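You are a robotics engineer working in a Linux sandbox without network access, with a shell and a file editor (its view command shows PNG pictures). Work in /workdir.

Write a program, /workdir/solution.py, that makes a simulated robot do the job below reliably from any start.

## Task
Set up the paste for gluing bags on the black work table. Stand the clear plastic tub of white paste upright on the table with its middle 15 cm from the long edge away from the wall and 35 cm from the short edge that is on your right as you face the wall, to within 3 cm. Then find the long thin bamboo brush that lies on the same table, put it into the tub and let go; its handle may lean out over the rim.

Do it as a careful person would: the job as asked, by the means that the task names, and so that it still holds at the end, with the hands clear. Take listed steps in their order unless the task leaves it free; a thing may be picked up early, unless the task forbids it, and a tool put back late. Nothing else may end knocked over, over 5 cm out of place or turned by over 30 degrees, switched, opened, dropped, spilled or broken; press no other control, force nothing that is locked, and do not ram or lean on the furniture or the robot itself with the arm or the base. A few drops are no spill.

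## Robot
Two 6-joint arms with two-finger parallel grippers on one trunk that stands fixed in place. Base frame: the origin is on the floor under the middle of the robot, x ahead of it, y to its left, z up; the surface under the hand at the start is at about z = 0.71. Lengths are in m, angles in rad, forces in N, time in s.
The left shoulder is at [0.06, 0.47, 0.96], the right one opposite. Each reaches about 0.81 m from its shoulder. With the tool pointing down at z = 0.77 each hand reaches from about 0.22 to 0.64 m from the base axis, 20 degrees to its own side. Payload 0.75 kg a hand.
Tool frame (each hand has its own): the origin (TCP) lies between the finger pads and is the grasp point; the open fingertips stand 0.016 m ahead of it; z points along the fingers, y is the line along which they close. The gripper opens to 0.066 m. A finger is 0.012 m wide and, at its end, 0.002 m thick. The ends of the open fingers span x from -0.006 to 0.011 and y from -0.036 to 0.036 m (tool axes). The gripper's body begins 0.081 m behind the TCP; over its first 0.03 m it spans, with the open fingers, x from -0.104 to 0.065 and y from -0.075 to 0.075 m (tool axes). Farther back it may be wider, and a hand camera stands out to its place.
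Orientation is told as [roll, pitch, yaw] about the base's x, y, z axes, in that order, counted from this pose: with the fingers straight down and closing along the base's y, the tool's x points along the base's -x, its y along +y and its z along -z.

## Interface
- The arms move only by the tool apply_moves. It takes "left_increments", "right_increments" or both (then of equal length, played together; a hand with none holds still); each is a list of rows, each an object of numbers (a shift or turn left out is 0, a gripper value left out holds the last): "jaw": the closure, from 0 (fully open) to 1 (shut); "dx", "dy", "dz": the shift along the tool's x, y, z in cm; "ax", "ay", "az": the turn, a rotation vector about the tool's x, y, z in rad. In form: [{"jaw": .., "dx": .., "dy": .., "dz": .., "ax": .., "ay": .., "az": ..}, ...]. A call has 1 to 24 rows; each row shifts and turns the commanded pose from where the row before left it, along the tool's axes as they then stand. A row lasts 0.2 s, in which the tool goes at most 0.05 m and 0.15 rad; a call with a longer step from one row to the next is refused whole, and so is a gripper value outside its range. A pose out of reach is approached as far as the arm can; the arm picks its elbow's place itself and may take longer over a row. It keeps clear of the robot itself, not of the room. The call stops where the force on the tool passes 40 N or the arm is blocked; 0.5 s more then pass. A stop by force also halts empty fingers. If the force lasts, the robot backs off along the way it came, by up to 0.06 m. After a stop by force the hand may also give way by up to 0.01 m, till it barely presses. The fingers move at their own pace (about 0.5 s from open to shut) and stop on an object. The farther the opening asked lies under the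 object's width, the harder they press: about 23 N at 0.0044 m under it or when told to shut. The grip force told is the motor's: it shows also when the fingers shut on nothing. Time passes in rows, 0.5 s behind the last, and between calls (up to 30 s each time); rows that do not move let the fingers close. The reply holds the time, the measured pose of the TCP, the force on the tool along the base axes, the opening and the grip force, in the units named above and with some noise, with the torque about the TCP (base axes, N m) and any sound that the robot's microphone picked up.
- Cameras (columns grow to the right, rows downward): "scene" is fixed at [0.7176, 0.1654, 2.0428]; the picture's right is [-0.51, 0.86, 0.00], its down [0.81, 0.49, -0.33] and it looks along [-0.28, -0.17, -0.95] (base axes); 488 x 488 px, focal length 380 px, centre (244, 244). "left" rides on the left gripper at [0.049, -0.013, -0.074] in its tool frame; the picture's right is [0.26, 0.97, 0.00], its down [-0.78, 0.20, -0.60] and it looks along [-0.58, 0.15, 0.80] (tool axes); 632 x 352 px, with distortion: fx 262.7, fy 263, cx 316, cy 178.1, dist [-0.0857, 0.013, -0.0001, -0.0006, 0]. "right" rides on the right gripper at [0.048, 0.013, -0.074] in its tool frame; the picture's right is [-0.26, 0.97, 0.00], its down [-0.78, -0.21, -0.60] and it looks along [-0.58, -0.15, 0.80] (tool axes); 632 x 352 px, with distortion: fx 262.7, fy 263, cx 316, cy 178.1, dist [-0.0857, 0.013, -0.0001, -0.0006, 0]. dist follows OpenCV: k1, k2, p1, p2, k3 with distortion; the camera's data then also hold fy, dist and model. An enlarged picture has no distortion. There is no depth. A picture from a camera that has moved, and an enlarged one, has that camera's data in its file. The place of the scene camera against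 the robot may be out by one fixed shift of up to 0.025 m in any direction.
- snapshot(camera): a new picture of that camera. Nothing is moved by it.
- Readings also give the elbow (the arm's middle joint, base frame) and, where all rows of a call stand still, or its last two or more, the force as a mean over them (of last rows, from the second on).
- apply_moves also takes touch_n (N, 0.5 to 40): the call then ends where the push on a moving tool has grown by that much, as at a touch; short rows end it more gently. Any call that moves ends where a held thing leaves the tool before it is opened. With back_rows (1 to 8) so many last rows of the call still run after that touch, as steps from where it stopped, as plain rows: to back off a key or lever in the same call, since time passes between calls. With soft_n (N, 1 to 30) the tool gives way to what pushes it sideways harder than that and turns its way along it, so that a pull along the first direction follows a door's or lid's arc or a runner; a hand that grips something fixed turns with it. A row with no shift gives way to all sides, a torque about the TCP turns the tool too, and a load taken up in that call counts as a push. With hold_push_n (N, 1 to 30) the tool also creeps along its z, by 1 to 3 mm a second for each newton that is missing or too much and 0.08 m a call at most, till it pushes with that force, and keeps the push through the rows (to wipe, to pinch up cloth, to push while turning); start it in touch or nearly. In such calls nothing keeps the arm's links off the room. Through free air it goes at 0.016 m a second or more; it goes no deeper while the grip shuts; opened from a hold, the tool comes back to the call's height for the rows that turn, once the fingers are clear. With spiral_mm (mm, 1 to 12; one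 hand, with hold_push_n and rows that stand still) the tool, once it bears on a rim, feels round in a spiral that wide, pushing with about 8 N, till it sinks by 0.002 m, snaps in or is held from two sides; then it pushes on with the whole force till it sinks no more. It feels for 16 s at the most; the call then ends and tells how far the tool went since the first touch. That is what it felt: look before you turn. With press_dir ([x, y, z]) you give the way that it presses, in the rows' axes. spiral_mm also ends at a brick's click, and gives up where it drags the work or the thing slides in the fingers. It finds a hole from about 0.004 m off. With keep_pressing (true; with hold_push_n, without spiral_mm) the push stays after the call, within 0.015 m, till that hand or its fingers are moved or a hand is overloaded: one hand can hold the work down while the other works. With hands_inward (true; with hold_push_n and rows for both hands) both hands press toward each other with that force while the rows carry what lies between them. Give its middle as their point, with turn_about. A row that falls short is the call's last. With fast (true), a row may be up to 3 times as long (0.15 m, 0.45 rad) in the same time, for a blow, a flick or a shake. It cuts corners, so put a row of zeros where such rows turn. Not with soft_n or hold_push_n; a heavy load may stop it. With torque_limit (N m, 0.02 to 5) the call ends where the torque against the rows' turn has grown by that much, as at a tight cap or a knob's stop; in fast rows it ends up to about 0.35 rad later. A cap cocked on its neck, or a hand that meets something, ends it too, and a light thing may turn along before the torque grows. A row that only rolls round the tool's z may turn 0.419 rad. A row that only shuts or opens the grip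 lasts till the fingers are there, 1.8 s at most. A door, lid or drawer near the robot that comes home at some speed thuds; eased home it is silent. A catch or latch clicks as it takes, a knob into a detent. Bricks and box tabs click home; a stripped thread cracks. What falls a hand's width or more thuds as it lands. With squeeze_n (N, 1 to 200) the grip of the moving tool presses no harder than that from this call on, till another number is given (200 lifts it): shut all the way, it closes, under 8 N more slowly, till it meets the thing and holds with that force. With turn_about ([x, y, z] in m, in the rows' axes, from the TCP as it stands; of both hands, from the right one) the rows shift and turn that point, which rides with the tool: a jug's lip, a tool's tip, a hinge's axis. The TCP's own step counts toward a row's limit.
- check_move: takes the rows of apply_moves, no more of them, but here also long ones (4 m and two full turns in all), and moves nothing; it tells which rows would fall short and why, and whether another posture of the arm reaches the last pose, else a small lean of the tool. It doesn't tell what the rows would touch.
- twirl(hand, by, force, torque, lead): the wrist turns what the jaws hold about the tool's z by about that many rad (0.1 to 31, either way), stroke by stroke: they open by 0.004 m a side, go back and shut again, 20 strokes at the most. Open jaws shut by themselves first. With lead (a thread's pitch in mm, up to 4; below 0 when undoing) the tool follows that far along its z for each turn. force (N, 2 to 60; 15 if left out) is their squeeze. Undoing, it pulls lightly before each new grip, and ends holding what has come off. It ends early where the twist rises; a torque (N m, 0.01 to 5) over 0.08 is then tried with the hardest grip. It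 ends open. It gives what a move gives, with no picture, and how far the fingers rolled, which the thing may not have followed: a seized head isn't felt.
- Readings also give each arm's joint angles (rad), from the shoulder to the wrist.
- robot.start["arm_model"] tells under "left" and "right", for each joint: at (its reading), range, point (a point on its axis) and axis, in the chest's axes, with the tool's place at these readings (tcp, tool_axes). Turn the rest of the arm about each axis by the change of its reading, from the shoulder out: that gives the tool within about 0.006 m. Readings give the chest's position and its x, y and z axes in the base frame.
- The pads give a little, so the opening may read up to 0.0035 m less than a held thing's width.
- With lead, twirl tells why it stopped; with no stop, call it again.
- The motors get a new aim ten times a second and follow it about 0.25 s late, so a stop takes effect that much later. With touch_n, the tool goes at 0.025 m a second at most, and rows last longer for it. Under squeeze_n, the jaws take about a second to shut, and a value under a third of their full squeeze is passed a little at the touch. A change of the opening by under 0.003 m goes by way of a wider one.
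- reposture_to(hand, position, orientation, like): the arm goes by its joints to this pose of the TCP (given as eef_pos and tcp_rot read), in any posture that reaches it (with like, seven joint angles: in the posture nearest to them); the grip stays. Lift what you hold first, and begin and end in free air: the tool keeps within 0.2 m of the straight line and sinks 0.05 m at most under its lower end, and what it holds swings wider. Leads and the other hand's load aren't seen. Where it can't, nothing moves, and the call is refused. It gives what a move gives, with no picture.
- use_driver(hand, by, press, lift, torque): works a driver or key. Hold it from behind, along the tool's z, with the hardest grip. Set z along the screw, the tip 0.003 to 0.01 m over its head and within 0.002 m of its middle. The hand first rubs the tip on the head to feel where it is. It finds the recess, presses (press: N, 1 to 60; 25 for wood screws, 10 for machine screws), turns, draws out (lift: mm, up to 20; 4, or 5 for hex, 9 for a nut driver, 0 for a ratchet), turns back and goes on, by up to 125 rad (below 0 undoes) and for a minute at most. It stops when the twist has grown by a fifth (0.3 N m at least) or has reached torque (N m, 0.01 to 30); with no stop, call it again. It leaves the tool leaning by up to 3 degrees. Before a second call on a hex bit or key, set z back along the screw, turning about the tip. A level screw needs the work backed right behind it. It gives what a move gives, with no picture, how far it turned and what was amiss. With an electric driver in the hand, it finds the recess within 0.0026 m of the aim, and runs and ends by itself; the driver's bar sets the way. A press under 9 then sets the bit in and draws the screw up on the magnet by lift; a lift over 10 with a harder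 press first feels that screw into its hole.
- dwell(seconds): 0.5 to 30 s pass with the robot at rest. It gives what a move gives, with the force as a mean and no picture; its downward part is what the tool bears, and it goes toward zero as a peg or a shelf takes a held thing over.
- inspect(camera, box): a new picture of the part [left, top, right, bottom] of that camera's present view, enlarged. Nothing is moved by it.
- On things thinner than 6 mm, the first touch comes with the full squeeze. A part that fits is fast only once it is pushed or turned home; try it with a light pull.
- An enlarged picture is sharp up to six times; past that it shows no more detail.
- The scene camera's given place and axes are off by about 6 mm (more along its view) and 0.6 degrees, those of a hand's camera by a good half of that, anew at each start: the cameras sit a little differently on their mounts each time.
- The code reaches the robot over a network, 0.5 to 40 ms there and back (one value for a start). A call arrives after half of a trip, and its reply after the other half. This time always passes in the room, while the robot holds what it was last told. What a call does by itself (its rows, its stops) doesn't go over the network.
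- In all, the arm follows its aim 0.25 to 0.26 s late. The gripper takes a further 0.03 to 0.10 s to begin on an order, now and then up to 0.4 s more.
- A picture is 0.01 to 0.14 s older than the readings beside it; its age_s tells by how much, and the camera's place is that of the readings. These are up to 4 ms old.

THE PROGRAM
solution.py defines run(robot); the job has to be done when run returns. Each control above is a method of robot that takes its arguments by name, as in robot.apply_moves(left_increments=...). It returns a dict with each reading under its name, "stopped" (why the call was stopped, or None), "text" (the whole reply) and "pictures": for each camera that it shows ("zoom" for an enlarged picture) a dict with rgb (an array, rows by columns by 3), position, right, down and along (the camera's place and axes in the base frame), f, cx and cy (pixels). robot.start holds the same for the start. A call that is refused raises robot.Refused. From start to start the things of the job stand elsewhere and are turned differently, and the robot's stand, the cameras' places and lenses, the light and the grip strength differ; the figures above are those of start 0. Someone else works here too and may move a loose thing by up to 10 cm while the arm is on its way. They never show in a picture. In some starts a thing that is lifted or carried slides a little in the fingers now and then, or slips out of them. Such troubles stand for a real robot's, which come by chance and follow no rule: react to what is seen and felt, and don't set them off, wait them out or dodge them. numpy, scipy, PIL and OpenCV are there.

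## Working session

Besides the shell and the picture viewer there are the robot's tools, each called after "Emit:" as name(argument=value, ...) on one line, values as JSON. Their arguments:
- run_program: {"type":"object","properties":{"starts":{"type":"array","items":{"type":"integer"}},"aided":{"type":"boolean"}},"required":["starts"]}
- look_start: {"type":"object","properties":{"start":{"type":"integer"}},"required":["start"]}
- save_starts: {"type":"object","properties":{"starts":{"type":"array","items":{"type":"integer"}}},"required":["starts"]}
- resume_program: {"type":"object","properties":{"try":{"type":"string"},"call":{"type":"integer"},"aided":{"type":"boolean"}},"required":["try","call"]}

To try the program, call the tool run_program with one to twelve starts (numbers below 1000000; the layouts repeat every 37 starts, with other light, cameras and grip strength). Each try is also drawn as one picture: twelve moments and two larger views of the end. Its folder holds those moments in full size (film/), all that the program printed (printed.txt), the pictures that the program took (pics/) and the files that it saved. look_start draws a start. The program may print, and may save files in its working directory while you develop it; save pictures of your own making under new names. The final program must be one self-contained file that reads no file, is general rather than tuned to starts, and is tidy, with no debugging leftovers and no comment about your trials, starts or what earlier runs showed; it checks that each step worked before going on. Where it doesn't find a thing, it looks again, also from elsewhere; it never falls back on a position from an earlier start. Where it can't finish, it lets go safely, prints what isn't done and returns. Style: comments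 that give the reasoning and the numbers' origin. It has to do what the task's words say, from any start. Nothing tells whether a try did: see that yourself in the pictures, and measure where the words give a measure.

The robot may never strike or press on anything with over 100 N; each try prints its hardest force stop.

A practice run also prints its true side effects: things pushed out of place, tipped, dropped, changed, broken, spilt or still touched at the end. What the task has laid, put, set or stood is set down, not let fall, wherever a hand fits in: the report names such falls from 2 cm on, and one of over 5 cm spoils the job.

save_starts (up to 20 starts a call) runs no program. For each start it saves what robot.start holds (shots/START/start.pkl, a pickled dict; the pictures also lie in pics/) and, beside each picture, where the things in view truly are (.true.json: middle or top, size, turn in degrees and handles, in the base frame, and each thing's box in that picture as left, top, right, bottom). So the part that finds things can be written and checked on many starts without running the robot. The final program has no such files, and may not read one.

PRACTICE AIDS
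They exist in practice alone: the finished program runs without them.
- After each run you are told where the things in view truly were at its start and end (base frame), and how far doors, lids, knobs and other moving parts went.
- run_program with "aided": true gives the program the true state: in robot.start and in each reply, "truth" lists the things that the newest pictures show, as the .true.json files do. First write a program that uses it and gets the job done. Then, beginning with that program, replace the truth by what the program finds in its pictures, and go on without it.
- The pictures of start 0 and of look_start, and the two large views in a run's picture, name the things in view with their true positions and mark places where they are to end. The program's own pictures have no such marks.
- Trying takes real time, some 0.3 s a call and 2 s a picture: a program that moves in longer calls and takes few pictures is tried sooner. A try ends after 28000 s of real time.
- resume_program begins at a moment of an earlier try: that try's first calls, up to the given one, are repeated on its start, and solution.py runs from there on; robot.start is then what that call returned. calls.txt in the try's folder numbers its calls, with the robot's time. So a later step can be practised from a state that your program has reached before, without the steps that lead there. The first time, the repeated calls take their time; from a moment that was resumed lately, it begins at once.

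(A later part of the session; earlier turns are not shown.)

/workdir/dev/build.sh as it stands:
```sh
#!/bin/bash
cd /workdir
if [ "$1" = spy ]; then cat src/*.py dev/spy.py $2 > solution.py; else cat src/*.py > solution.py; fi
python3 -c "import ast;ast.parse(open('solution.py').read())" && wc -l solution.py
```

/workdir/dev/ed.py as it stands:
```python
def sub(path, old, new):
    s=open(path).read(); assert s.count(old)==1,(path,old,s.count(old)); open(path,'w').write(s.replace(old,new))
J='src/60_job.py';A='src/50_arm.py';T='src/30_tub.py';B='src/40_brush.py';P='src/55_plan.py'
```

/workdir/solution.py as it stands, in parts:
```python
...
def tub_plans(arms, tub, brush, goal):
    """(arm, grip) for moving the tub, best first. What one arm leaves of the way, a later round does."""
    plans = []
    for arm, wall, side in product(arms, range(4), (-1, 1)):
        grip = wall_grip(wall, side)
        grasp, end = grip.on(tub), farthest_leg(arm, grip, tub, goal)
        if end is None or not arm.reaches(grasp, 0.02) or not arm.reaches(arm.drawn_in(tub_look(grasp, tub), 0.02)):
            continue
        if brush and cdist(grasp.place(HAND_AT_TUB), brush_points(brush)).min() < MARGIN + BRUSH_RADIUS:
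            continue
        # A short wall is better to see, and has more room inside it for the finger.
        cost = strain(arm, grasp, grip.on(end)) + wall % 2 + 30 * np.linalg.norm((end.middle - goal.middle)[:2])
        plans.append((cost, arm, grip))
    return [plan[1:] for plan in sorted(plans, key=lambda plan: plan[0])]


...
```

```bash
cd /workdir; cat > /tmp/e.py <<'EOF'
exec(open('dev/ed.py').read())
sub(P,'''    plans = []
    for arm, yaw, shift, pitch in product(arms, (0, np.pi), (0.015, -0.005, 0.035, -0.04), np.radians((10, 0, 20, -12))):
''','''    # The last shift and pitch, and the rolls over 20 degrees, are for a brush at the edge of the reach.
    shifts, pitches = (0.015, -0.005, 0.035, -0.04), np.radians((10, 0, 20, -12))
    plans = []
    for arm, yaw, shift, pitch in product(arms, (0, np.pi), shifts, pitches):
''')
s=open(T).read().replace('trials','draws');open(T,'w').write(s)
EOF
python3 /tmp/e.py; dev/build.sh; awk 'length>120' solution.py; cp solution.py /tmp/solution_v1.py
```

```text
1332 solution.py
```

Emit:
run_program(starts=[111,112,113,114,115,116,117,118,119,120,121,122])

```text
start 111: the program ran to its end; ended at 82 s after 55 calls; force stops 0; side effects: none; picture: runs/019_start111/film.png
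truly, at the start (base frame, m): clear paste tub middle [0.402, 0.165, 0.745], turned -90.0 degrees; black work table top [0.61, 0.1, 0.71], turned -90.0 degrees; bamboo paste brush middle [0.472, -0.434, 0.715], turned -145.0 degrees; yellow card former middle [0.598, 0.092, 0.711], turned 0.0 degrees; unfinished paper bag middle [0.598, -0.035, 0.712], its own corners [[0.594, -0.1, 0.716], [0.602, -0.1, 0.716], [0.703, 0.1, 0.711], [0.493, 0.1, 0.711]], 85% lying open
truly, at the end (base frame, m): clear paste tub middle [0.388, -0.156, 0.745], turned -93.0 degrees; black work table top [0.61, 0.1, 0.71], turned -90.0 degrees; bamboo paste brush middle [0.388, -0.206, 0.766], turned 90.0 degrees
Done: the tub stands 9 mm from its place, with the brush in it.

start 112: the program ran to its end; ended at 105 s after 79 calls; force stops 0; side effects: none; picture: runs/019_start112/film.png
truly, at the start (base frame, m): clear paste tub middle [0.457, 0.073, 0.745], turned -90.0 degrees; black work table top [0.66, 0.2, 0.71], turned -90.0 degrees; bamboo paste brush middle [0.431, -0.185, 0.715], turned -5.0 degrees; unfinished paper bag middle [0.648, 0.065, 0.712], its own corners [[0.644, 0.0, 0.716], [0.652, 0.0, 0.716], [0.753, 0.2, 0.711], [0.543, 0.2, 0.711]], 85% lying open; yellow card former middle [0.648, 0.193, 0.711], turned 0.0 degrees
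truly, at the end (base frame, m): clear paste tub middle [0.44, -0.056, 0.745], turned -91.0 degrees; black work table top [0.66, 0.2, 0.71], turned -90.0 degrees; bamboo paste brush middle [0.439, -0.105, 0.766], turned 90.0 degrees
Done: the tub stands 2 mm from its place, with the brush in it.

start 113: the program ran to its end; ended at 76 s after 55 calls; force stops 0; side effects: none; picture: runs/019_start113/film.png
truly, at the start (base frame, m): clear paste tub middle [0.364, 0.035, 0.745], turned -90.0 degrees; black work table top [0.61, 0.15, 0.71], turned -90.0 degrees; bamboo paste brush middle [0.456, -0.3, 0.715], turned -172.0 degrees
truly, at the end (base frame, m): clear paste tub middle [0.399, -0.1, 0.745], turned -92.0 degrees; black work table top [0.61, 0.15, 0.71], turned -90.0 degrees; bamboo paste brush middle [0.389, -0.05, 0.766], turned -86.0 degrees
Done: the tub stands 8 mm from its place, with the brush in it.

start 114: the program ran to its end; ended at 78 s after 55 calls; force stops 0; side effects: none; picture: runs/019_start114/film.png
truly, at the start (base frame, m): clear paste tub middle [0.327, 0.095, 0.745], turned -90.0 degrees; black work table top [0.61, 0.15, 0.71], turned -90.0 degrees; bamboo paste brush middle [0.556, -0.231, 0.715], turned 111.0 degrees; yellow card former middle [0.598, 0.142, 0.711], turned 0.0 degrees; unfinished paper bag middle [0.598, 0.015, 0.712], its own corners [[0.594, -0.05, 0.716], [0.602, -0.05, 0.716], [0.703, 0.15, 0.711], [0.493, 0.15, 0.711]], 85% lying open; paper bag middle [0.772, -0.248, 0.79], its own corners [[0.705, -0.236, 0.792], [0.704, -0.244, 0.792], [0.891, -0.369, 0.79], [0.916, -0.16, 0.789]], 81% lying open
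truly, at the end (base frame, m): clear paste tub middle [0.395, -0.097, 0.745], turned -91.0 degrees; black work table top [0.61, 0.15, 0.71], turned -90.0 degrees; bamboo paste brush middle [0.394, -0.147, 0.766], turned 91.0 degrees
Done: the tub stands 4 mm from its place, with the brush in it.

start 115: the program ran to its end; ended at 78 s after 54 calls; force stops 0; side effects: none; picture: runs/019_start115/film.png
truly, at the start (base frame, m): clear paste tub middle [0.352, 0.271, 0.745], turned -90.0 degrees; black work table top [0.61, 0.15, 0.71], turned -90.0 degrees; bamboo paste brush middle [0.49, -0.359, 0.715], turned -77.0 degrees; yellow card former middle [0.598, 0.142, 0.711], turned 0.0 degrees; unfinished paper bag middle [0.598, 0.015, 0.712], its own corners [[0.594, -0.05, 0.716], [0.602, -0.05, 0.716], [0.703, 0.15, 0.711], [0.493, 0.15, 0.711]], 85% lying open
truly, at the end (base frame, m): clear paste tub middle [0.397, -0.101, 0.745], turned -91.0 degrees; black work table top [0.61, 0.15, 0.71], turned -90.0 degrees; bamboo paste brush middle [0.397, -0.151, 0.766], turned 90.0 degrees
Done: the tub stands 5 mm from its place, with the brush in it.

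start 116: the program ran to its end; ended at 88 s after 65 calls; force stops 0; side effects: none; picture: runs/019_start116/film.png
truly, at the start (base frame, m): clear paste tub middle [0.357, 0.107, 0.745], turned -90.0 degrees; black work table top [0.61, 0.2, 0.71], turned -90.0 degrees; bamboo paste brush middle [0.482, -0.285, 0.715], turned 25.0 degrees; yellow card former middle [0.598, 0.192, 0.711], turned 0.0 degrees; unfinished paper bag middle [0.598, 0.065, 0.712], its own corners [[0.594, 0.0, 0.716], [0.602, 0.0, 0.716], [0.703, 0.2, 0.711], [0.493, 0.2, 0.711]], 85% lying open
truly, at the end (base frame, m): clear paste tub middle [0.394, -0.053, 0.745], turned -89.0 degrees; black work table top [0.61, 0.2, 0.71], turned -90.0 degrees; bamboo paste brush middle [0.384, -0.102, 0.767], turned 92.0 degrees
Looking again: the brush isn't where it was.
Done: the tub stands 5 mm from its place, with the brush in it.

start 117: the program ran to its end; ended at 75 s after 54 calls; force stops 0; side effects: none; picture: runs/019_start117/film.png
truly, at the start (base frame, m): clear paste tub middle [0.338, 0.23, 0.745], turned -90.0 degrees; black work table top [0.61, 0.15, 0.71], turned -90.0 degrees; bamboo paste brush middle [0.564, -0.216, 0.715], turned 109.0 degrees; yellow card former middle [0.598, 0.142, 0.711], turned 0.0 degrees; unfinished paper bag middle [0.598, 0.015, 0.712], its own corners [[0.594, -0.05, 0.716], [0.602, -0.05, 0.716], [0.703, 0.15, 0.711], [0.493, 0.15, 0.711]], 85% lying open
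truly, at the end (base frame, m): clear paste tub middle [0.391, -0.103, 0.745], turned -92.0 degrees; black work table top [0.61, 0.15, 0.71], turned -90.0 degrees; bamboo paste brush middle [0.385, -0.152, 0.766], turned 88.0 degrees
Done: the tub stands 3 mm from its place, with the brush in it.

start 118: the program ran to its end; ended at 80 s after 59 calls; force stops 0; side effects: none; picture: runs/019_start118/film.png
truly, at the start (base frame, m): clear paste tub middle [0.406, 0.128, 0.745], turned -90.0 degrees; black work table top [0.61, 0.1, 0.71], turned -90.0 degrees; bamboo paste brush middle [0.479, -0.396, 0.715], turned 105.0 degrees; yellow card former middle [0.598, 0.092, 0.711], turned 0.0 degrees; unfinished paper bag middle [0.598, -0.035, 0.712], its own corners [[0.594, -0.1, 0.716], [0.602, -0.1, 0.716], [0.703, 0.1, 0.711], [0.493, 0.1, 0.711]], 85% lying open
truly, at the end (base frame, m): clear paste tub middle [0.392, -0.147, 0.745], turned -91.0 degrees; black work table top [0.61, 0.1, 0.71], turned -90.0 degrees; bamboo paste brush middle [0.389, -0.197, 0.766], turned 90.0 degrees
Done: the tub stands 3 mm from its place, with the brush in it.

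start 119: the program ran to its end; ended at 76 s after 52 calls; force stops 0; side effects: none; picture: runs/019_start119/film.png
truly, at the start (base frame, m): clear paste tub middle [0.318, 0.103, 0.745], turned -90.0 degrees; black work table top [0.61, 0.15, 0.71], turned -90.0 degrees; bamboo paste brush middle [0.425, -0.262, 0.715], turned 174.0 degrees; yellow card former middle [0.598, 0.142, 0.711], turned 0.0 degrees; unfinished paper bag middle [0.598, 0.015, 0.712], its own corners [[0.594, -0.05, 0.716], [0.602, -0.05, 0.716], [0.703, 0.15, 0.711], [0.493, 0.15, 0.711]], 85% lying open; paper bag middle [0.772, -0.248, 0.79], its own corners [[0.705, -0.236, 0.792], [0.704, -0.244, 0.792], [0.891, -0.369, 0.79], [0.916, -0.16, 0.789]], 81% lying open
truly, at the end (base frame, m): clear paste tub middle [0.391, -0.099, 0.745], turned -90.0 degrees; black work table top [0.61, 0.15, 0.71], turned -90.0 degrees; bamboo paste brush middle [0.391, -0.148, 0.766], turned 91.0 degrees
Done: the tub stands 3 mm from its place, with the brush in it.

start 120: the program ran to its end; ended at 80 s after 60 calls; force stops 0; side effects: none; picture: runs/019_start120/film.png
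truly, at the start (base frame, m): clear paste tub middle [0.401, 0.092, 0.745], turned -90.0 degrees; black work table top [0.66, 0.1, 0.71], turned -90.0 degrees; bamboo paste brush middle [0.518, -0.3, 0.715], turned -171.0 degrees; yellow card former middle [0.648, 0.092, 0.711], turned 0.0 degrees
truly, at the end (base frame, m): clear paste tub middle [0.443, -0.155, 0.745], turned -93.0 degrees; black work table top [0.66, 0.1, 0.71], turned -90.0 degrees; bamboo paste brush middle [0.442, -0.106, 0.767], turned -94.0 degrees
Done: the tub stands 7 mm from its place, with the brush in it.

start 121: the program ran to its end; ended at 81 s after 56 calls; force stops 0; side effects: none; picture: runs/019_start121/film.png
truly, at the start (base frame, m): clear paste tub middle [0.583, 0.2, 0.745], turned -135.0 degrees; black work table top [0.749, -0.042, 0.71], turned -135.0 degrees; bamboo paste brush middle [0.311, -0.195, 0.715], turned 134.0 degrees
truly, at the end (base frame, m): clear paste tub middle [0.422, -0.072, 0.745], turned -136.0 degrees; black work table top [0.749, -0.042, 0.71], turned -135.0 degrees; bamboo paste brush middle [0.388, -0.108, 0.766], turned 47.0 degrees
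Done: the tub stands 9 mm from its place, with the brush in it.

start 122: the program ran to its end; ended at 75 s after 54 calls; force stops 0; side effects: none; picture: runs/019_start122/film.png
truly, at the start (base frame, m): clear paste tub middle [0.352, 0.197, 0.745], turned -90.0 degrees; black work table top [0.61, 0.15, 0.71], turned -90.0 degrees; bamboo paste brush middle [0.603, -0.303, 0.715], turned 91.0 degrees
truly, at the end (base frame, m): clear paste tub middle [0.389, -0.103, 0.745], turned -91.0 degrees; black work table top [0.61, 0.15, 0.71], turned -90.0 degrees; bamboo paste brush middle [0.386, -0.153, 0.766], turned 88.0 degrees
Done: the tub stands 4 mm from its place, with the brush in it.
```

View /workdir/runs/019_start121/film.png

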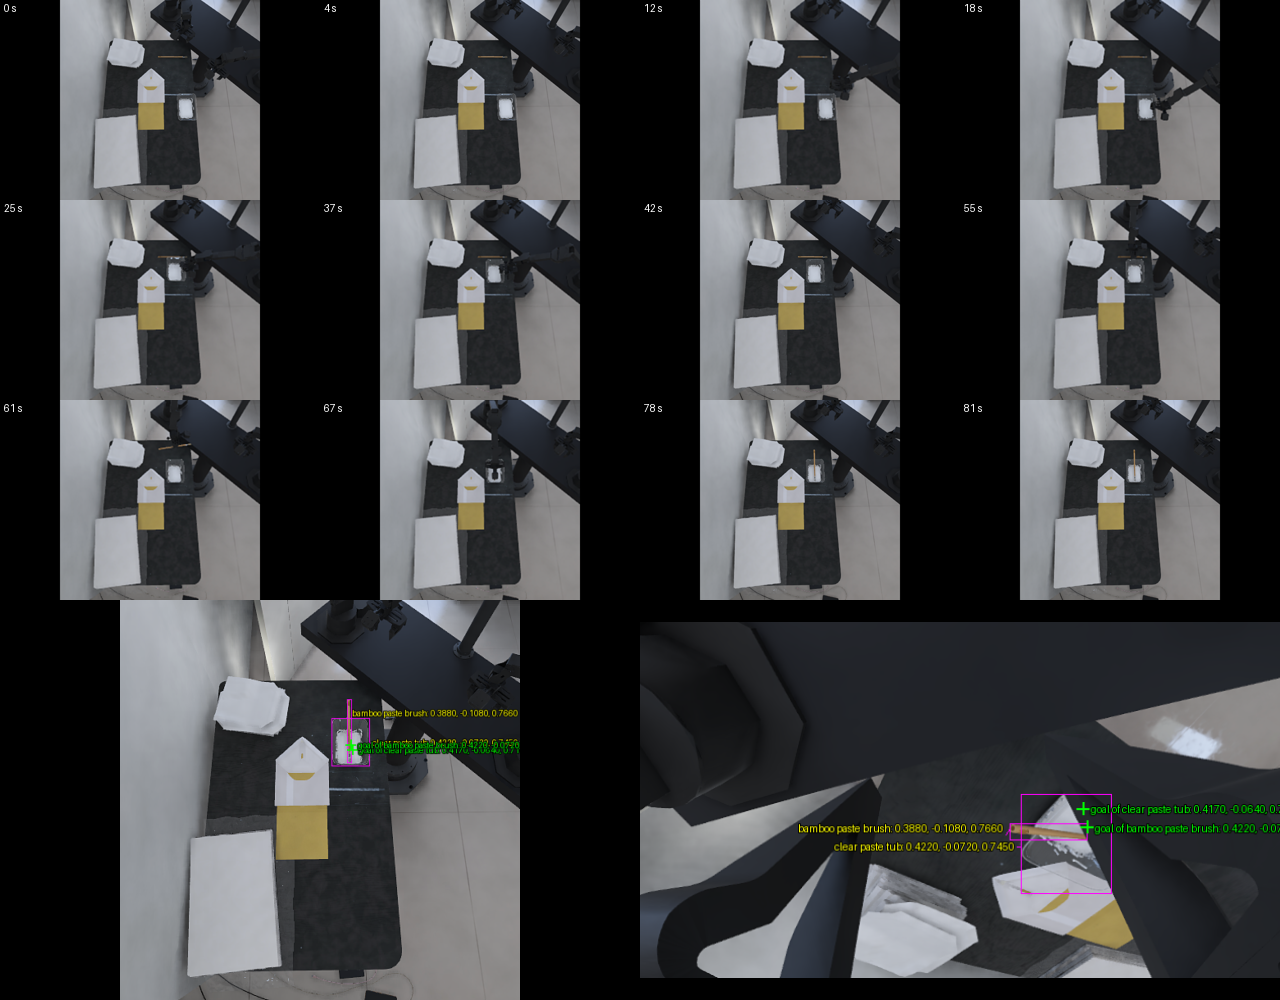

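Emit:
run_program(starts=[123,124,125,126,127,128,129,130,131,132,133,134])

```text
start 123: the program ran to its end; ended at 79 s after 58 calls; force stops 0; side effects: none; picture: runs/020_start123/film.png
truly, at the start (base frame, m): clear paste tub middle [0.351, 0.116, 0.745], turned -90.0 degrees; black work table top [0.61, 0.15, 0.71], turned -90.0 degrees; bamboo paste brush middle [0.504, -0.307, 0.715], turned -179.0 degrees; unfinished paper bag middle [0.598, 0.015, 0.712], its own corners [[0.594, -0.05, 0.716], [0.602, -0.05, 0.716], [0.703, 0.15, 0.711], [0.493, 0.15, 0.711]], 85% lying open; yellow card former middle [0.598, 0.142, 0.711], turned 0.0 degrees
truly, at the end (base frame, m): clear paste tub middle [0.396, -0.094, 0.745], turned -91.0 degrees; black work table top [0.61, 0.15, 0.71], turned -90.0 degrees; bamboo paste brush middle [0.398, -0.045, 0.766], turned -89.0 degrees
Done: the tub stands 9 mm from its place, with the brush in it.

start 124: the program ran to its end; ended at 77 s after 55 calls; force stops 0; side effects: none; picture: runs/020_start124/film.png
truly, at the start (base frame, m): clear paste tub middle [0.351, 0.258, 0.745], turned -90.0 degrees; black work table top [0.61, 0.15, 0.71], turned -90.0 degrees; bamboo paste brush middle [0.538, -0.396, 0.715], turned -23.0 degrees; unfinished paper bag middle [0.598, 0.015, 0.712], its own corners [[0.594, -0.05, 0.716], [0.602, -0.05, 0.716], [0.703, 0.15, 0.711], [0.493, 0.15, 0.711]], 85% lying open; yellow card former middle [0.598, 0.142, 0.711], turned 0.0 degrees
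truly, at the end (base frame, m): clear paste tub middle [0.387, -0.102, 0.745], turned -90.0 degrees; black work table top [0.61, 0.15, 0.71], turned -90.0 degrees; bamboo paste brush middle [0.39, -0.152, 0.766], turned 91.0 degrees
Done: the tub stands 3 mm from its place, with the brush in it.

start 125: the program ran to its end; ended at 90 s after 66 calls; force stops 0; side effects: none; picture: runs/020_start125/film.png
truly, at the start (base frame, m): clear paste tub middle [0.387, 0.078, 0.745], turned -90.0 degrees; black work table top [0.61, 0.15, 0.71], turned -90.0 degrees; bamboo paste brush middle [0.488, -0.401, 0.715], turned 24.0 degrees; unfinished paper bag middle [0.598, 0.015, 0.712], its own corners [[0.594, -0.05, 0.716], [0.602, -0.05, 0.716], [0.703, 0.15, 0.711], [0.493, 0.15, 0.711]], 85% lying open; yellow card former middle [0.598, 0.142, 0.711], turned 0.0 degrees
truly, at the end (base frame, m): clear paste tub middle [0.397, -0.103, 0.745], turned -90.0 degrees; black work table top [0.61, 0.15, 0.71], turned -90.0 degrees; bamboo paste brush middle [0.396, -0.152, 0.766], turned 89.0 degrees
Looking again: the brush isn't where it was.
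Done: the tub stands 5 mm from its place, with the brush in it.

start 126: the program ran to its end; ended at 78 s after 56 calls; force stops 0; side effects: none; picture: runs/020_start126/film.png
truly, at the start (base frame, m): clear paste tub middle [0.468, 0.025, 0.745], turned -90.0 degrees; black work table top [0.66, 0.15, 0.71], turned -90.0 degrees; bamboo paste brush middle [0.551, -0.363, 0.715], turned -180.0 degrees; unfinished paper bag middle [0.648, 0.015, 0.712], its own corners [[0.644, -0.05, 0.716], [0.652, -0.05, 0.716], [0.753, 0.15, 0.711], [0.543, 0.15, 0.711]], 85% lying open; yellow card former middle [0.648, 0.142, 0.711], turned 0.0 degrees
truly, at the end (base frame, m): clear paste tub middle [0.442, -0.092, 0.745], turned -93.0 degrees; black work table top [0.66, 0.15, 0.71], turned -90.0 degrees; bamboo paste brush middle [0.435, -0.042, 0.766], turned -86.0 degrees
Done: the tub stands 11 mm from its place, with the brush in it.

start 127: the program ran to its end; ended at 81 s after 56 calls; force stops 0; side effects: none; picture: runs/020_start127/film.png
truly, at the start (base frame, m): clear paste tub middle [0.385, 0.263, 0.745], turned -90.0 degrees; black work table top [0.66, 0.15, 0.71], turned -90.0 degrees; bamboo paste brush middle [0.443, -0.353, 0.715], turned -175.0 degrees; yellow card former middle [0.648, 0.142, 0.711], turned 0.0 degrees; unfinished paper bag middle [0.648, 0.015, 0.712], its own corners [[0.644, -0.05, 0.716], [0.652, -0.05, 0.716], [0.753, 0.15, 0.711], [0.543, 0.15, 0.711]], 85% lying open
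truly, at the end (base frame, m): clear paste tub middle [0.448, -0.091, 0.745], turned -91.0 degrees; black work table top [0.66, 0.15, 0.71], turned -90.0 degrees; bamboo paste brush middle [0.44, -0.041, 0.766], turned -86.0 degrees
Done: the tub stands 10 mm from its place, with the brush in it.

start 128: the program ran to its end; ended at 74 s after 55 calls; force stops 0; side effects: none; picture: runs/020_start128/film.png
truly, at the start (base frame, m): clear paste tub middle [0.376, 0.117, 0.745], turned -90.0 degrees; black work table top [0.61, 0.15, 0.71], turned -90.0 degrees; bamboo paste brush middle [0.574, -0.266, 0.715], turned 113.0 degrees; paper bag middle [0.772, -0.248, 0.79], its own corners [[0.705, -0.236, 0.792], [0.704, -0.244, 0.792], [0.891, -0.369, 0.79], [0.916, -0.16, 0.789]], 81% lying open; unfinished paper bag middle [0.598, 0.015, 0.712], its own corners [[0.594, -0.05, 0.716], [0.602, -0.05, 0.716], [0.703, 0.15, 0.711], [0.493, 0.15, 0.711]], 85% lying open
truly, at the end (base frame, m): clear paste tub middle [0.388, -0.105, 0.745], turned -90.0 degrees; black work table top [0.61, 0.15, 0.71], turned -90.0 degrees; bamboo paste brush middle [0.389, -0.155, 0.766], turned 93.0 degrees
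Done: the tub stands 6 mm from its place, with the brush in it.

start 129: the program ran to its end; ended at 99 s after 70 calls; force stops 0; side effects: none; picture: runs/020_start129/film.png
truly, at the start (base frame, m): clear paste tub middle [0.303, 0.118, 0.745], turned -90.0 degrees; black work table top [0.609, 0.15, 0.71], turned -90.0 degrees; bamboo paste brush middle [0.564, -0.298, 0.715], turned -76.0 degrees
truly, at the end (base frame, m): clear paste tub middle [0.39, -0.104, 0.745], turned -87.0 degrees; black work table top [0.609, 0.15, 0.71], turned -90.0 degrees; bamboo paste brush middle [0.383, -0.154, 0.766], turned 92.0 degrees
Looking again: the brush isn't where it was.
Done: the tub stands 5 mm from its place, with the brush in it.

start 130: the program ran to its end; ended at 107 s after 77 calls; force stops 0; side effects: none; picture: runs/020_start130/film.png
truly, at the start (base frame, m): clear paste tub middle [0.387, 0.194, 0.745], turned -90.0 degrees; black work table top [0.66, 0.15, 0.71], turned -90.0 degrees; bamboo paste brush middle [0.509, -0.402, 0.715], turned -176.0 degrees; yellow card former middle [0.648, 0.143, 0.711], turned 0.0 degrees
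truly, at the end (base frame, m): clear paste tub middle [0.453, -0.102, 0.745], turned -92.0 degrees; black work table top [0.66, 0.15, 0.71], turned -90.0 degrees; bamboo paste brush middle [0.456, -0.053, 0.766], turned -93.0 degrees
Done: the tub stands 12 mm from its place, with the brush in it.

start 131: the program ran to its end; ended at 78 s after 54 calls; force stops 0; side effects: none; picture: runs/020_start131/film.png
truly, at the start (base frame, m): clear paste tub middle [0.361, 0.039, 0.745], turned -90.0 degrees; black work table top [0.609, 0.1, 0.71], turned -90.0 degrees; bamboo paste brush middle [0.391, -0.414, 0.715], turned -32.0 degrees; unfinished paper bag middle [0.598, -0.035, 0.712], its own corners [[0.594, -0.1, 0.716], [0.602, -0.1, 0.716], [0.703, 0.1, 0.711], [0.493, 0.1, 0.711]], 85% lying open
truly, at the end (base frame, m): clear paste tub middle [0.395, -0.151, 0.745], turned -90.0 degrees; black work table top [0.609, 0.1, 0.71], turned -90.0 degrees; bamboo paste brush middle [0.387, -0.201, 0.766], turned 89.0 degrees
Done: the tub stands 3 mm from its place, with the brush in it.

start 132: the program ran to its end; ended at 81 s after 56 calls; force stops 0; side effects: none; picture: runs/020_start132/film.png
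truly, at the start (base frame, m): clear paste tub middle [0.347, 0.18, 0.745], turned -90.0 degrees; black work table top [0.66, 0.1, 0.71], turned -90.0 degrees; bamboo paste brush middle [0.521, -0.414, 0.715], turned 23.0 degrees; paper bag middle [0.822, -0.298, 0.79], its own corners [[0.755, -0.286, 0.792], [0.754, -0.294, 0.792], [0.941, -0.419, 0.79], [0.966, -0.21, 0.789]], 81% lying open; unfinished paper bag middle [0.648, -0.035, 0.712], its own corners [[0.644, -0.1, 0.716], [0.652, -0.1, 0.716], [0.753, 0.1, 0.711], [0.543, 0.1, 0.711]], 85% lying open
truly, at the end (base frame, m): clear paste tub middle [0.435, -0.152, 0.745], turned -91.0 degrees; black work table top [0.66, 0.1, 0.71], turned -90.0 degrees; bamboo paste brush middle [0.433, -0.202, 0.766], turned 91.0 degrees
Done: the tub stands 7 mm from its place, with the brush in it.

start 133: the program ran to its end; ended at 78 s after 59 calls; force stops 0; side effects: none; picture: runs/020_start133/film.png
truly, at the start (base frame, m): clear paste tub middle [0.392, 0.04, 0.745], turned -90.0 degrees; black work table top [0.61, 0.15, 0.71], turned -90.0 degrees; bamboo paste brush middle [0.488, -0.397, 0.715], turned -150.0 degrees; unfinished paper bag middle [0.598, 0.015, 0.712], its own corners [[0.594, -0.05, 0.716], [0.602, -0.05, 0.716], [0.703, 0.15, 0.711], [0.493, 0.15, 0.711]], 85% lying open; yellow card former middle [0.598, 0.142, 0.711], turned 0.0 degrees
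truly, at the end (base frame, m): clear paste tub middle [0.392, -0.094, 0.745], turned -91.0 degrees; black work table top [0.61, 0.15, 0.71], turned -90.0 degrees; bamboo paste brush middle [0.398, -0.045, 0.766], turned -89.0 degrees
Done: the tub stands 5 mm from its place, with the brush in it.

start 134: the program ran to its end; ended at 97 s after 66 calls; force stops 0; side effects: none; picture: runs/020_start134/film.png
truly, at the start (base frame, m): clear paste tub middle [0.383, 0.213, 0.745], turned -90.0 degrees; black work table top [0.61, 0.1, 0.71], turned -90.0 degrees; bamboo paste brush middle [0.503, -0.356, 0.715], turned 138.0 degrees; unfinished paper bag middle [0.598, -0.035, 0.712], its own corners [[0.594, -0.1, 0.716], [0.602, -0.1, 0.716], [0.703, 0.1, 0.711], [0.493, 0.1, 0.711]], 85% lying open; yellow card former middle [0.598, 0.092, 0.711], turned 0.0 degrees; paper bag middle [0.772, -0.298, 0.79], its own corners [[0.705, -0.286, 0.792], [0.704, -0.294, 0.792], [0.891, -0.419, 0.79], [0.916, -0.21, 0.789]], 81% lying open
truly, at the end (base frame, m): clear paste tub middle [0.388, -0.143, 0.745], turned -92.0 degrees; black work table top [0.61, 0.1, 0.71], turned -90.0 degrees; bamboo paste brush middle [0.382, -0.192, 0.766], turned 88.0 degrees
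Looking again: the brush isn't where it was.
Done: the tub stands 7 mm from its place, with the brush in it.
```

```bash
cd /workdir; cmp solution.py /tmp/solution_v1.py && echo same; cut -c1-150 runs/020_start130/calls.txt | sed -n 1,80p
```

```text
same
1 1.8 s apply_moves
2 3.7 s apply_moves
3 3.7 s snapshot
4 6.0 s snapshot
5 6.7 s inspect
6 8.5 s inspect
7 8.6 s check_move
8 10.3 s apply_moves
9 10.4 s snapshot
10 12.9 s apply_moves
11 12.9 s snapshot
12 15.0 s apply_moves
13 15.7 s apply_moves
14 16.5 s apply_moves
15 16.5 s snapshot
16 18.1 s apply_moves
17 19.1 s apply_moves
18 20.0 s apply_moves
19 23.7 s apply_moves
20 24.4 s apply_moves
21 29.8 s apply_moves
22 33.9 s apply_moves
23 34.8 s apply_moves
24 36.7 s apply_moves
25 39.5 s apply_moves
26 39.6 s snapshot
27 40.2 s inspect
28 42.4 s inspect
29 42.5 s check_move
30 44.5 s apply_moves
31 44.5 s snapshot
32 47.0 s apply_moves
33 47.0 s snapshot
34 49.0 s apply_moves
35 49.8 s apply_moves
36 49.8 s snapshot
37 51.5 s apply_moves
38 52.4 s apply_moves
39 53.3 s apply_moves
40 54.0 s apply_moves
41 54.7 s apply_moves
42 55.5 s apply_moves
43 60.8 s apply_moves
44 64.5 s apply_moves
45 65.6 s apply_moves
46 67.3 s apply_moves
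47 69.9 s apply_moves
48 69.9 s snapshot
49 70.6 s inspect
50 72.7 s inspect
51 72.8 s check_move
52 75.3 s apply_moves
53 75.3 s snapshot
54 77.8 s apply_moves
55 77.8 s snapshot
56 79.0 s apply_moves
57 79.7 s apply_moves
58 79.7 s snapshot
59 82.7 s apply_moves
60 83.6 s apply_moves
61 85.1 s apply_moves
62 86.0 s apply_moves
63 88.4 s apply_moves
64 91.5 s apply_moves
65 92.4 s apply_moves
66 92.4 s snapshot
67 94.9 s apply_moves
68 94.9 s snapshot
69 96.1 s apply_moves
70 97.6 s apply_moves
71 98.3 s apply_moves
72 99.3 s apply_moves
73 101.0 s apply_moves
74 104.3 s apply_moves
75 104.3 s snapshot
76 105.0 s inspect
77 107.0 s inspect
```

Emit:
run_program(starts=[135,136,137,138,139,140,141,142,143,144,145,146])

```text
start 135: the program ran to its end; ended at 83 s after 59 calls; force stops 0; side effects: none; picture: runs/021_start135/film.png
truly, at the start (base frame, m): clear paste tub middle [0.31, 0.153, 0.745], turned -90.0 degrees; black work table top [0.609, 0.15, 0.71], turned -90.0 degrees; bamboo paste brush middle [0.571, -0.279, 0.715], turned -92.0 degrees; unfinished paper bag middle [0.598, 0.015, 0.712], its own corners [[0.594, -0.05, 0.716], [0.602, -0.05, 0.716], [0.703, 0.15, 0.711], [0.493, 0.15, 0.711]], 85% lying open; yellow card former middle [0.598, 0.143, 0.711], turned 0.0 degrees
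truly, at the end (base frame, m): clear paste tub middle [0.391, -0.102, 0.745], turned -90.0 degrees; black work table top [0.609, 0.15, 0.71], turned -90.0 degrees; bamboo paste brush middle [0.389, -0.151, 0.766], turned 90.0 degrees
Done: the tub stands 2 mm from its place, with the brush in it.

start 136: the program ran to its end; ended at 76 s after 54 calls; force stops 0; side effects: none; picture: runs/021_start136/film.png
truly, at the start (base frame, m): clear paste tub middle [0.357, 0.037, 0.745], turned -90.0 degrees; black work table top [0.61, 0.15, 0.71], turned -90.0 degrees; bamboo paste brush middle [0.538, -0.263, 0.715], turned 83.0 degrees; yellow card former middle [0.598, 0.142, 0.711], turned 0.0 degrees; unfinished paper bag middle [0.598, 0.015, 0.712], its own corners [[0.594, -0.05, 0.716], [0.602, -0.05, 0.716], [0.703, 0.15, 0.711], [0.493, 0.15, 0.711]], 85% lying open; paper bag middle [0.772, -0.248, 0.79], its own corners [[0.705, -0.236, 0.792], [0.704, -0.244, 0.792], [0.891, -0.369, 0.79], [0.916, -0.16, 0.789]], 81% lying open
truly, at the end (base frame, m): clear paste tub middle [0.392, -0.096, 0.745], turned -89.0 degrees; black work table top [0.61, 0.15, 0.71], turned -90.0 degrees; bamboo paste brush middle [0.387, -0.146, 0.766], turned 90.0 degrees
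Done: the tub stands 1 mm from its place, with the brush in it.

start 137: the program ran to its end; ended at 77 s after 56 calls; force stops 0; side effects: none; picture: runs/021_start137/film.png
truly, at the start (base frame, m): clear paste tub middle [0.358, 0.095, 0.745], turned -90.0 degrees; black work table top [0.61, 0.15, 0.71], turned -90.0 degrees; bamboo paste brush middle [0.592, -0.257, 0.716], turned 94.0 degrees; unfinished paper bag middle [0.598, 0.015, 0.712], its own corners [[0.594, -0.05, 0.716], [0.602, -0.05, 0.716], [0.703, 0.15, 0.711], [0.493, 0.15, 0.711]], 85% lying open; yellow card former middle [0.598, 0.142, 0.711], turned 0.0 degrees
truly, at the end (base frame, m): clear paste tub middle [0.391, -0.098, 0.745], turned -90.0 degrees; black work table top [0.61, 0.15, 0.71], turned -90.0 degrees; bamboo paste brush middle [0.388, -0.148, 0.766], turned 90.0 degrees
Done: the tub stands 4 mm from its place, with the brush in it.

start 138: the program ran to its end; ended at 78 s after 56 calls; force stops 0; side effects: none; picture: runs/021_start138/film.png
truly, at the start (base frame, m): clear paste tub middle [0.349, 0.213, 0.745], turned -90.0 degrees; black work table top [0.609, 0.2, 0.71], turned -90.0 degrees; bamboo paste brush middle [0.529, -0.194, 0.715], turned -171.0 degrees; yellow card former middle [0.598, 0.193, 0.711], turned 0.0 degrees; unfinished paper bag middle [0.598, 0.065, 0.712], its own corners [[0.594, 0.0, 0.716], [0.602, 0.0, 0.716], [0.703, 0.2, 0.711], [0.493, 0.2, 0.711]], 85% lying open
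truly, at the end (base frame, m): clear paste tub middle [0.397, -0.048, 0.745], turned -91.0 degrees; black work table top [0.609, 0.2, 0.71], turned -90.0 degrees; bamboo paste brush middle [0.399, 0.002, 0.766], turned -90.0 degrees
Done: the tub stands 7 mm from its place, with the brush in it.

start 139: the program ran to its end; ended at 79 s after 55 calls; force stops 0; side effects: none; picture: runs/021_start139/film.png
truly, at the start (base frame, m): clear paste tub middle [0.381, 0.241, 0.745], turned -90.0 degrees; black work table top [0.61, 0.15, 0.71], turned -90.0 degrees; bamboo paste brush middle [0.43, -0.358, 0.715], turned 161.0 degrees; unfinished paper bag middle [0.598, 0.015, 0.712], its own corners [[0.594, -0.05, 0.716], [0.602, -0.05, 0.716], [0.703, 0.15, 0.711], [0.493, 0.15, 0.711]], 85% lying open; yellow card former middle [0.598, 0.142, 0.711], turned 0.0 degrees; paper bag middle [0.772, -0.248, 0.79], its own corners [[0.705, -0.236, 0.792], [0.704, -0.244, 0.792], [0.891, -0.369, 0.79], [0.916, -0.16, 0.789]], 81% lying open
truly, at the end (base frame, m): clear paste tub middle [0.391, -0.105, 0.745], turned -90.0 degrees; black work table top [0.61, 0.15, 0.71], turned -90.0 degrees; bamboo paste brush middle [0.392, -0.154, 0.766], turned 89.0 degrees
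Done: the tub stands 7 mm from its place, with the brush in it.

start 140: the program ran to its end; ended at 78 s after 54 calls; force stops 0; side effects: none; picture: runs/021_start140/film.png
truly, at the start (base frame, m): clear paste tub middle [0.406, 0.283, 0.745], turned -90.0 degrees; black work table top [0.61, 0.15, 0.71], turned -90.0 degrees; bamboo paste brush middle [0.419, -0.301, 0.715], turned -170.0 degrees; yellow card former middle [0.598, 0.142, 0.711], turned 0.0 degrees
truly, at the end (base frame, m): clear paste tub middle [0.396, -0.095, 0.745], turned -93.0 degrees; black work table top [0.61, 0.15, 0.71], turned -90.0 degrees; bamboo paste brush middle [0.386, -0.045, 0.766], turned -90.0 degrees
Done: the tub stands 5 mm from its place, with the brush in it.

start 141: the program ran to its end; ended at 77 s after 54 calls; force stops 0; side effects: none; picture: runs/021_start141/film.png
truly, at the start (base frame, m): clear paste tub middle [0.382, 0.055, 0.745], turned -90.0 degrees; black work table top [0.66, 0.1, 0.71], turned -90.0 degrees; bamboo paste brush middle [0.595, -0.323, 0.715], turned 91.0 degrees
truly, at the end (base frame, m): clear paste tub middle [0.44, -0.155, 0.745], turned -86.0 degrees; black work table top [0.66, 0.1, 0.71], turned -90.0 degrees; bamboo paste brush middle [0.439, -0.205, 0.766], turned 93.0 degrees
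Done: the tub stands 6 mm from its place, with the brush in it.

start 142: the program ran to its end; ended at 79 s after 60 calls; force stops 0; side effects: none; picture: runs/021_start142/film.png
truly, at the start (base frame, m): clear paste tub middle [0.396, 0.022, 0.745], turned -90.0 degrees; black work table top [0.61, 0.15, 0.71], turned -90.0 degrees; bamboo paste brush middle [0.48, -0.34, 0.715], turned 10.0 degrees; unfinished paper bag middle [0.598, 0.015, 0.712], its own corners [[0.594, -0.05, 0.716], [0.602, -0.05, 0.716], [0.703, 0.15, 0.711], [0.493, 0.15, 0.711]], 85% lying open; yellow card former middle [0.598, 0.142, 0.711], turned 0.0 degrees
truly, at the end (base frame, m): clear paste tub middle [0.394, -0.097, 0.745], turned -91.0 degrees; black work table top [0.61, 0.15, 0.71], turned -90.0 degrees; bamboo paste brush middle [0.392, -0.147, 0.766], turned 90.0 degrees
Done: the tub stands 5 mm from its place, with the brush in it.

start 143: the program ran to its end; ended at 118 s after 86 calls; force stops 0; side effects: none; picture: runs/021_start143/film.png
truly, at the start (base frame, m): clear paste tub middle [0.428, 0.224, 0.745], turned -90.0 degrees; black work table top [0.66, 0.1, 0.71], turned -90.0 degrees; bamboo paste brush middle [0.503, -0.408, 0.715], turned 54.0 degrees; unfinished paper bag middle [0.648, -0.035, 0.712], its own corners [[0.644, -0.1, 0.716], [0.652, -0.1, 0.716], [0.753, 0.1, 0.711], [0.543, 0.1, 0.711]], 85% lying open
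truly, at the end (base frame, m): clear paste tub middle [0.45, -0.146, 0.745], turned -95.0 degrees; black work table top [0.66, 0.1, 0.71], turned -90.0 degrees; bamboo paste brush middle [0.439, -0.195, 0.766], turned 85.0 degrees
Looking again: the brush isn't where it was.
Done: the tub stands 10 mm from its place, with the brush in it.

start 144: the program ran to its end; ended at 73 s after 56 calls; force stops 0; side effects: none; picture: runs/021_start144/film.png
truly, at the start (base frame, m): clear paste tub middle [0.405, 0.091, 0.745], turned -90.0 degrees; black work table top [0.61, 0.2, 0.71], turned -90.0 degrees; bamboo paste brush middle [0.553, -0.307, 0.715], turned 82.0 degrees
truly, at the end (base frame, m): clear paste tub middle [0.386, -0.05, 0.745], turned -92.0 degrees; black work table top [0.61, 0.2, 0.71], turned -90.0 degrees; bamboo paste brush middle [0.382, -0.1, 0.766], turned 88.0 degrees
Done: the tub stands 6 mm from its place, with the brush in it.

start 145: the program ran to its end; ended at 75 s after 54 calls; force stops 0; side effects: none; picture: runs/021_start145/film.png
truly, at the start (base frame, m): clear paste tub middle [0.31, 0.228, 0.745], turned -90.0 degrees; black work table top [0.61, 0.15, 0.71], turned -90.0 degrees; bamboo paste brush middle [0.416, -0.28, 0.715], turned 3.0 degrees; yellow card former middle [0.598, 0.142, 0.711], turned 0.0 degrees; unfinished paper bag middle [0.598, 0.015, 0.712], its own corners [[0.594, -0.05, 0.716], [0.602, -0.05, 0.716], [0.703, 0.15, 0.711], [0.493, 0.15, 0.711]], 85% lying open
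truly, at the end (base frame, m): clear paste tub middle [0.389, -0.104, 0.745], turned -91.0 degrees; black work table top [0.61, 0.15, 0.71], turned -90.0 degrees; bamboo paste brush middle [0.391, -0.154, 0.766], turned 90.0 degrees
Done: the tub stands 5 mm from its place, with the brush in it.

start 146: the program ran to its end; ended at 92 s after 71 calls; force stops 0; side effects: none; picture: runs/021_start146/film.png
truly, at the start (base frame, m): clear paste tub middle [0.358, 0.087, 0.745], turned -90.0 degrees; black work table top [0.61, 0.1, 0.71], turned -90.0 degrees; bamboo paste brush middle [0.485, -0.362, 0.715], turned 13.0 degrees; yellow card former middle [0.598, 0.092, 0.711], turned 0.0 degrees; unfinished paper bag middle [0.598, -0.035, 0.712], its own corners [[0.594, -0.1, 0.716], [0.602, -0.1, 0.716], [0.703, 0.1, 0.711], [0.493, 0.1, 0.711]], 85% lying open
truly, at the end (base frame, m): clear paste tub middle [0.39, -0.159, 0.745], turned -90.0 degrees; black work table top [0.61, 0.1, 0.71], turned -90.0 degrees; bamboo paste brush middle [0.391, -0.208, 0.766], turned 90.0 degrees
Looking again: the brush isn't where it was.
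Done: the tub stands 7 mm from its place, with the brush in it.
```

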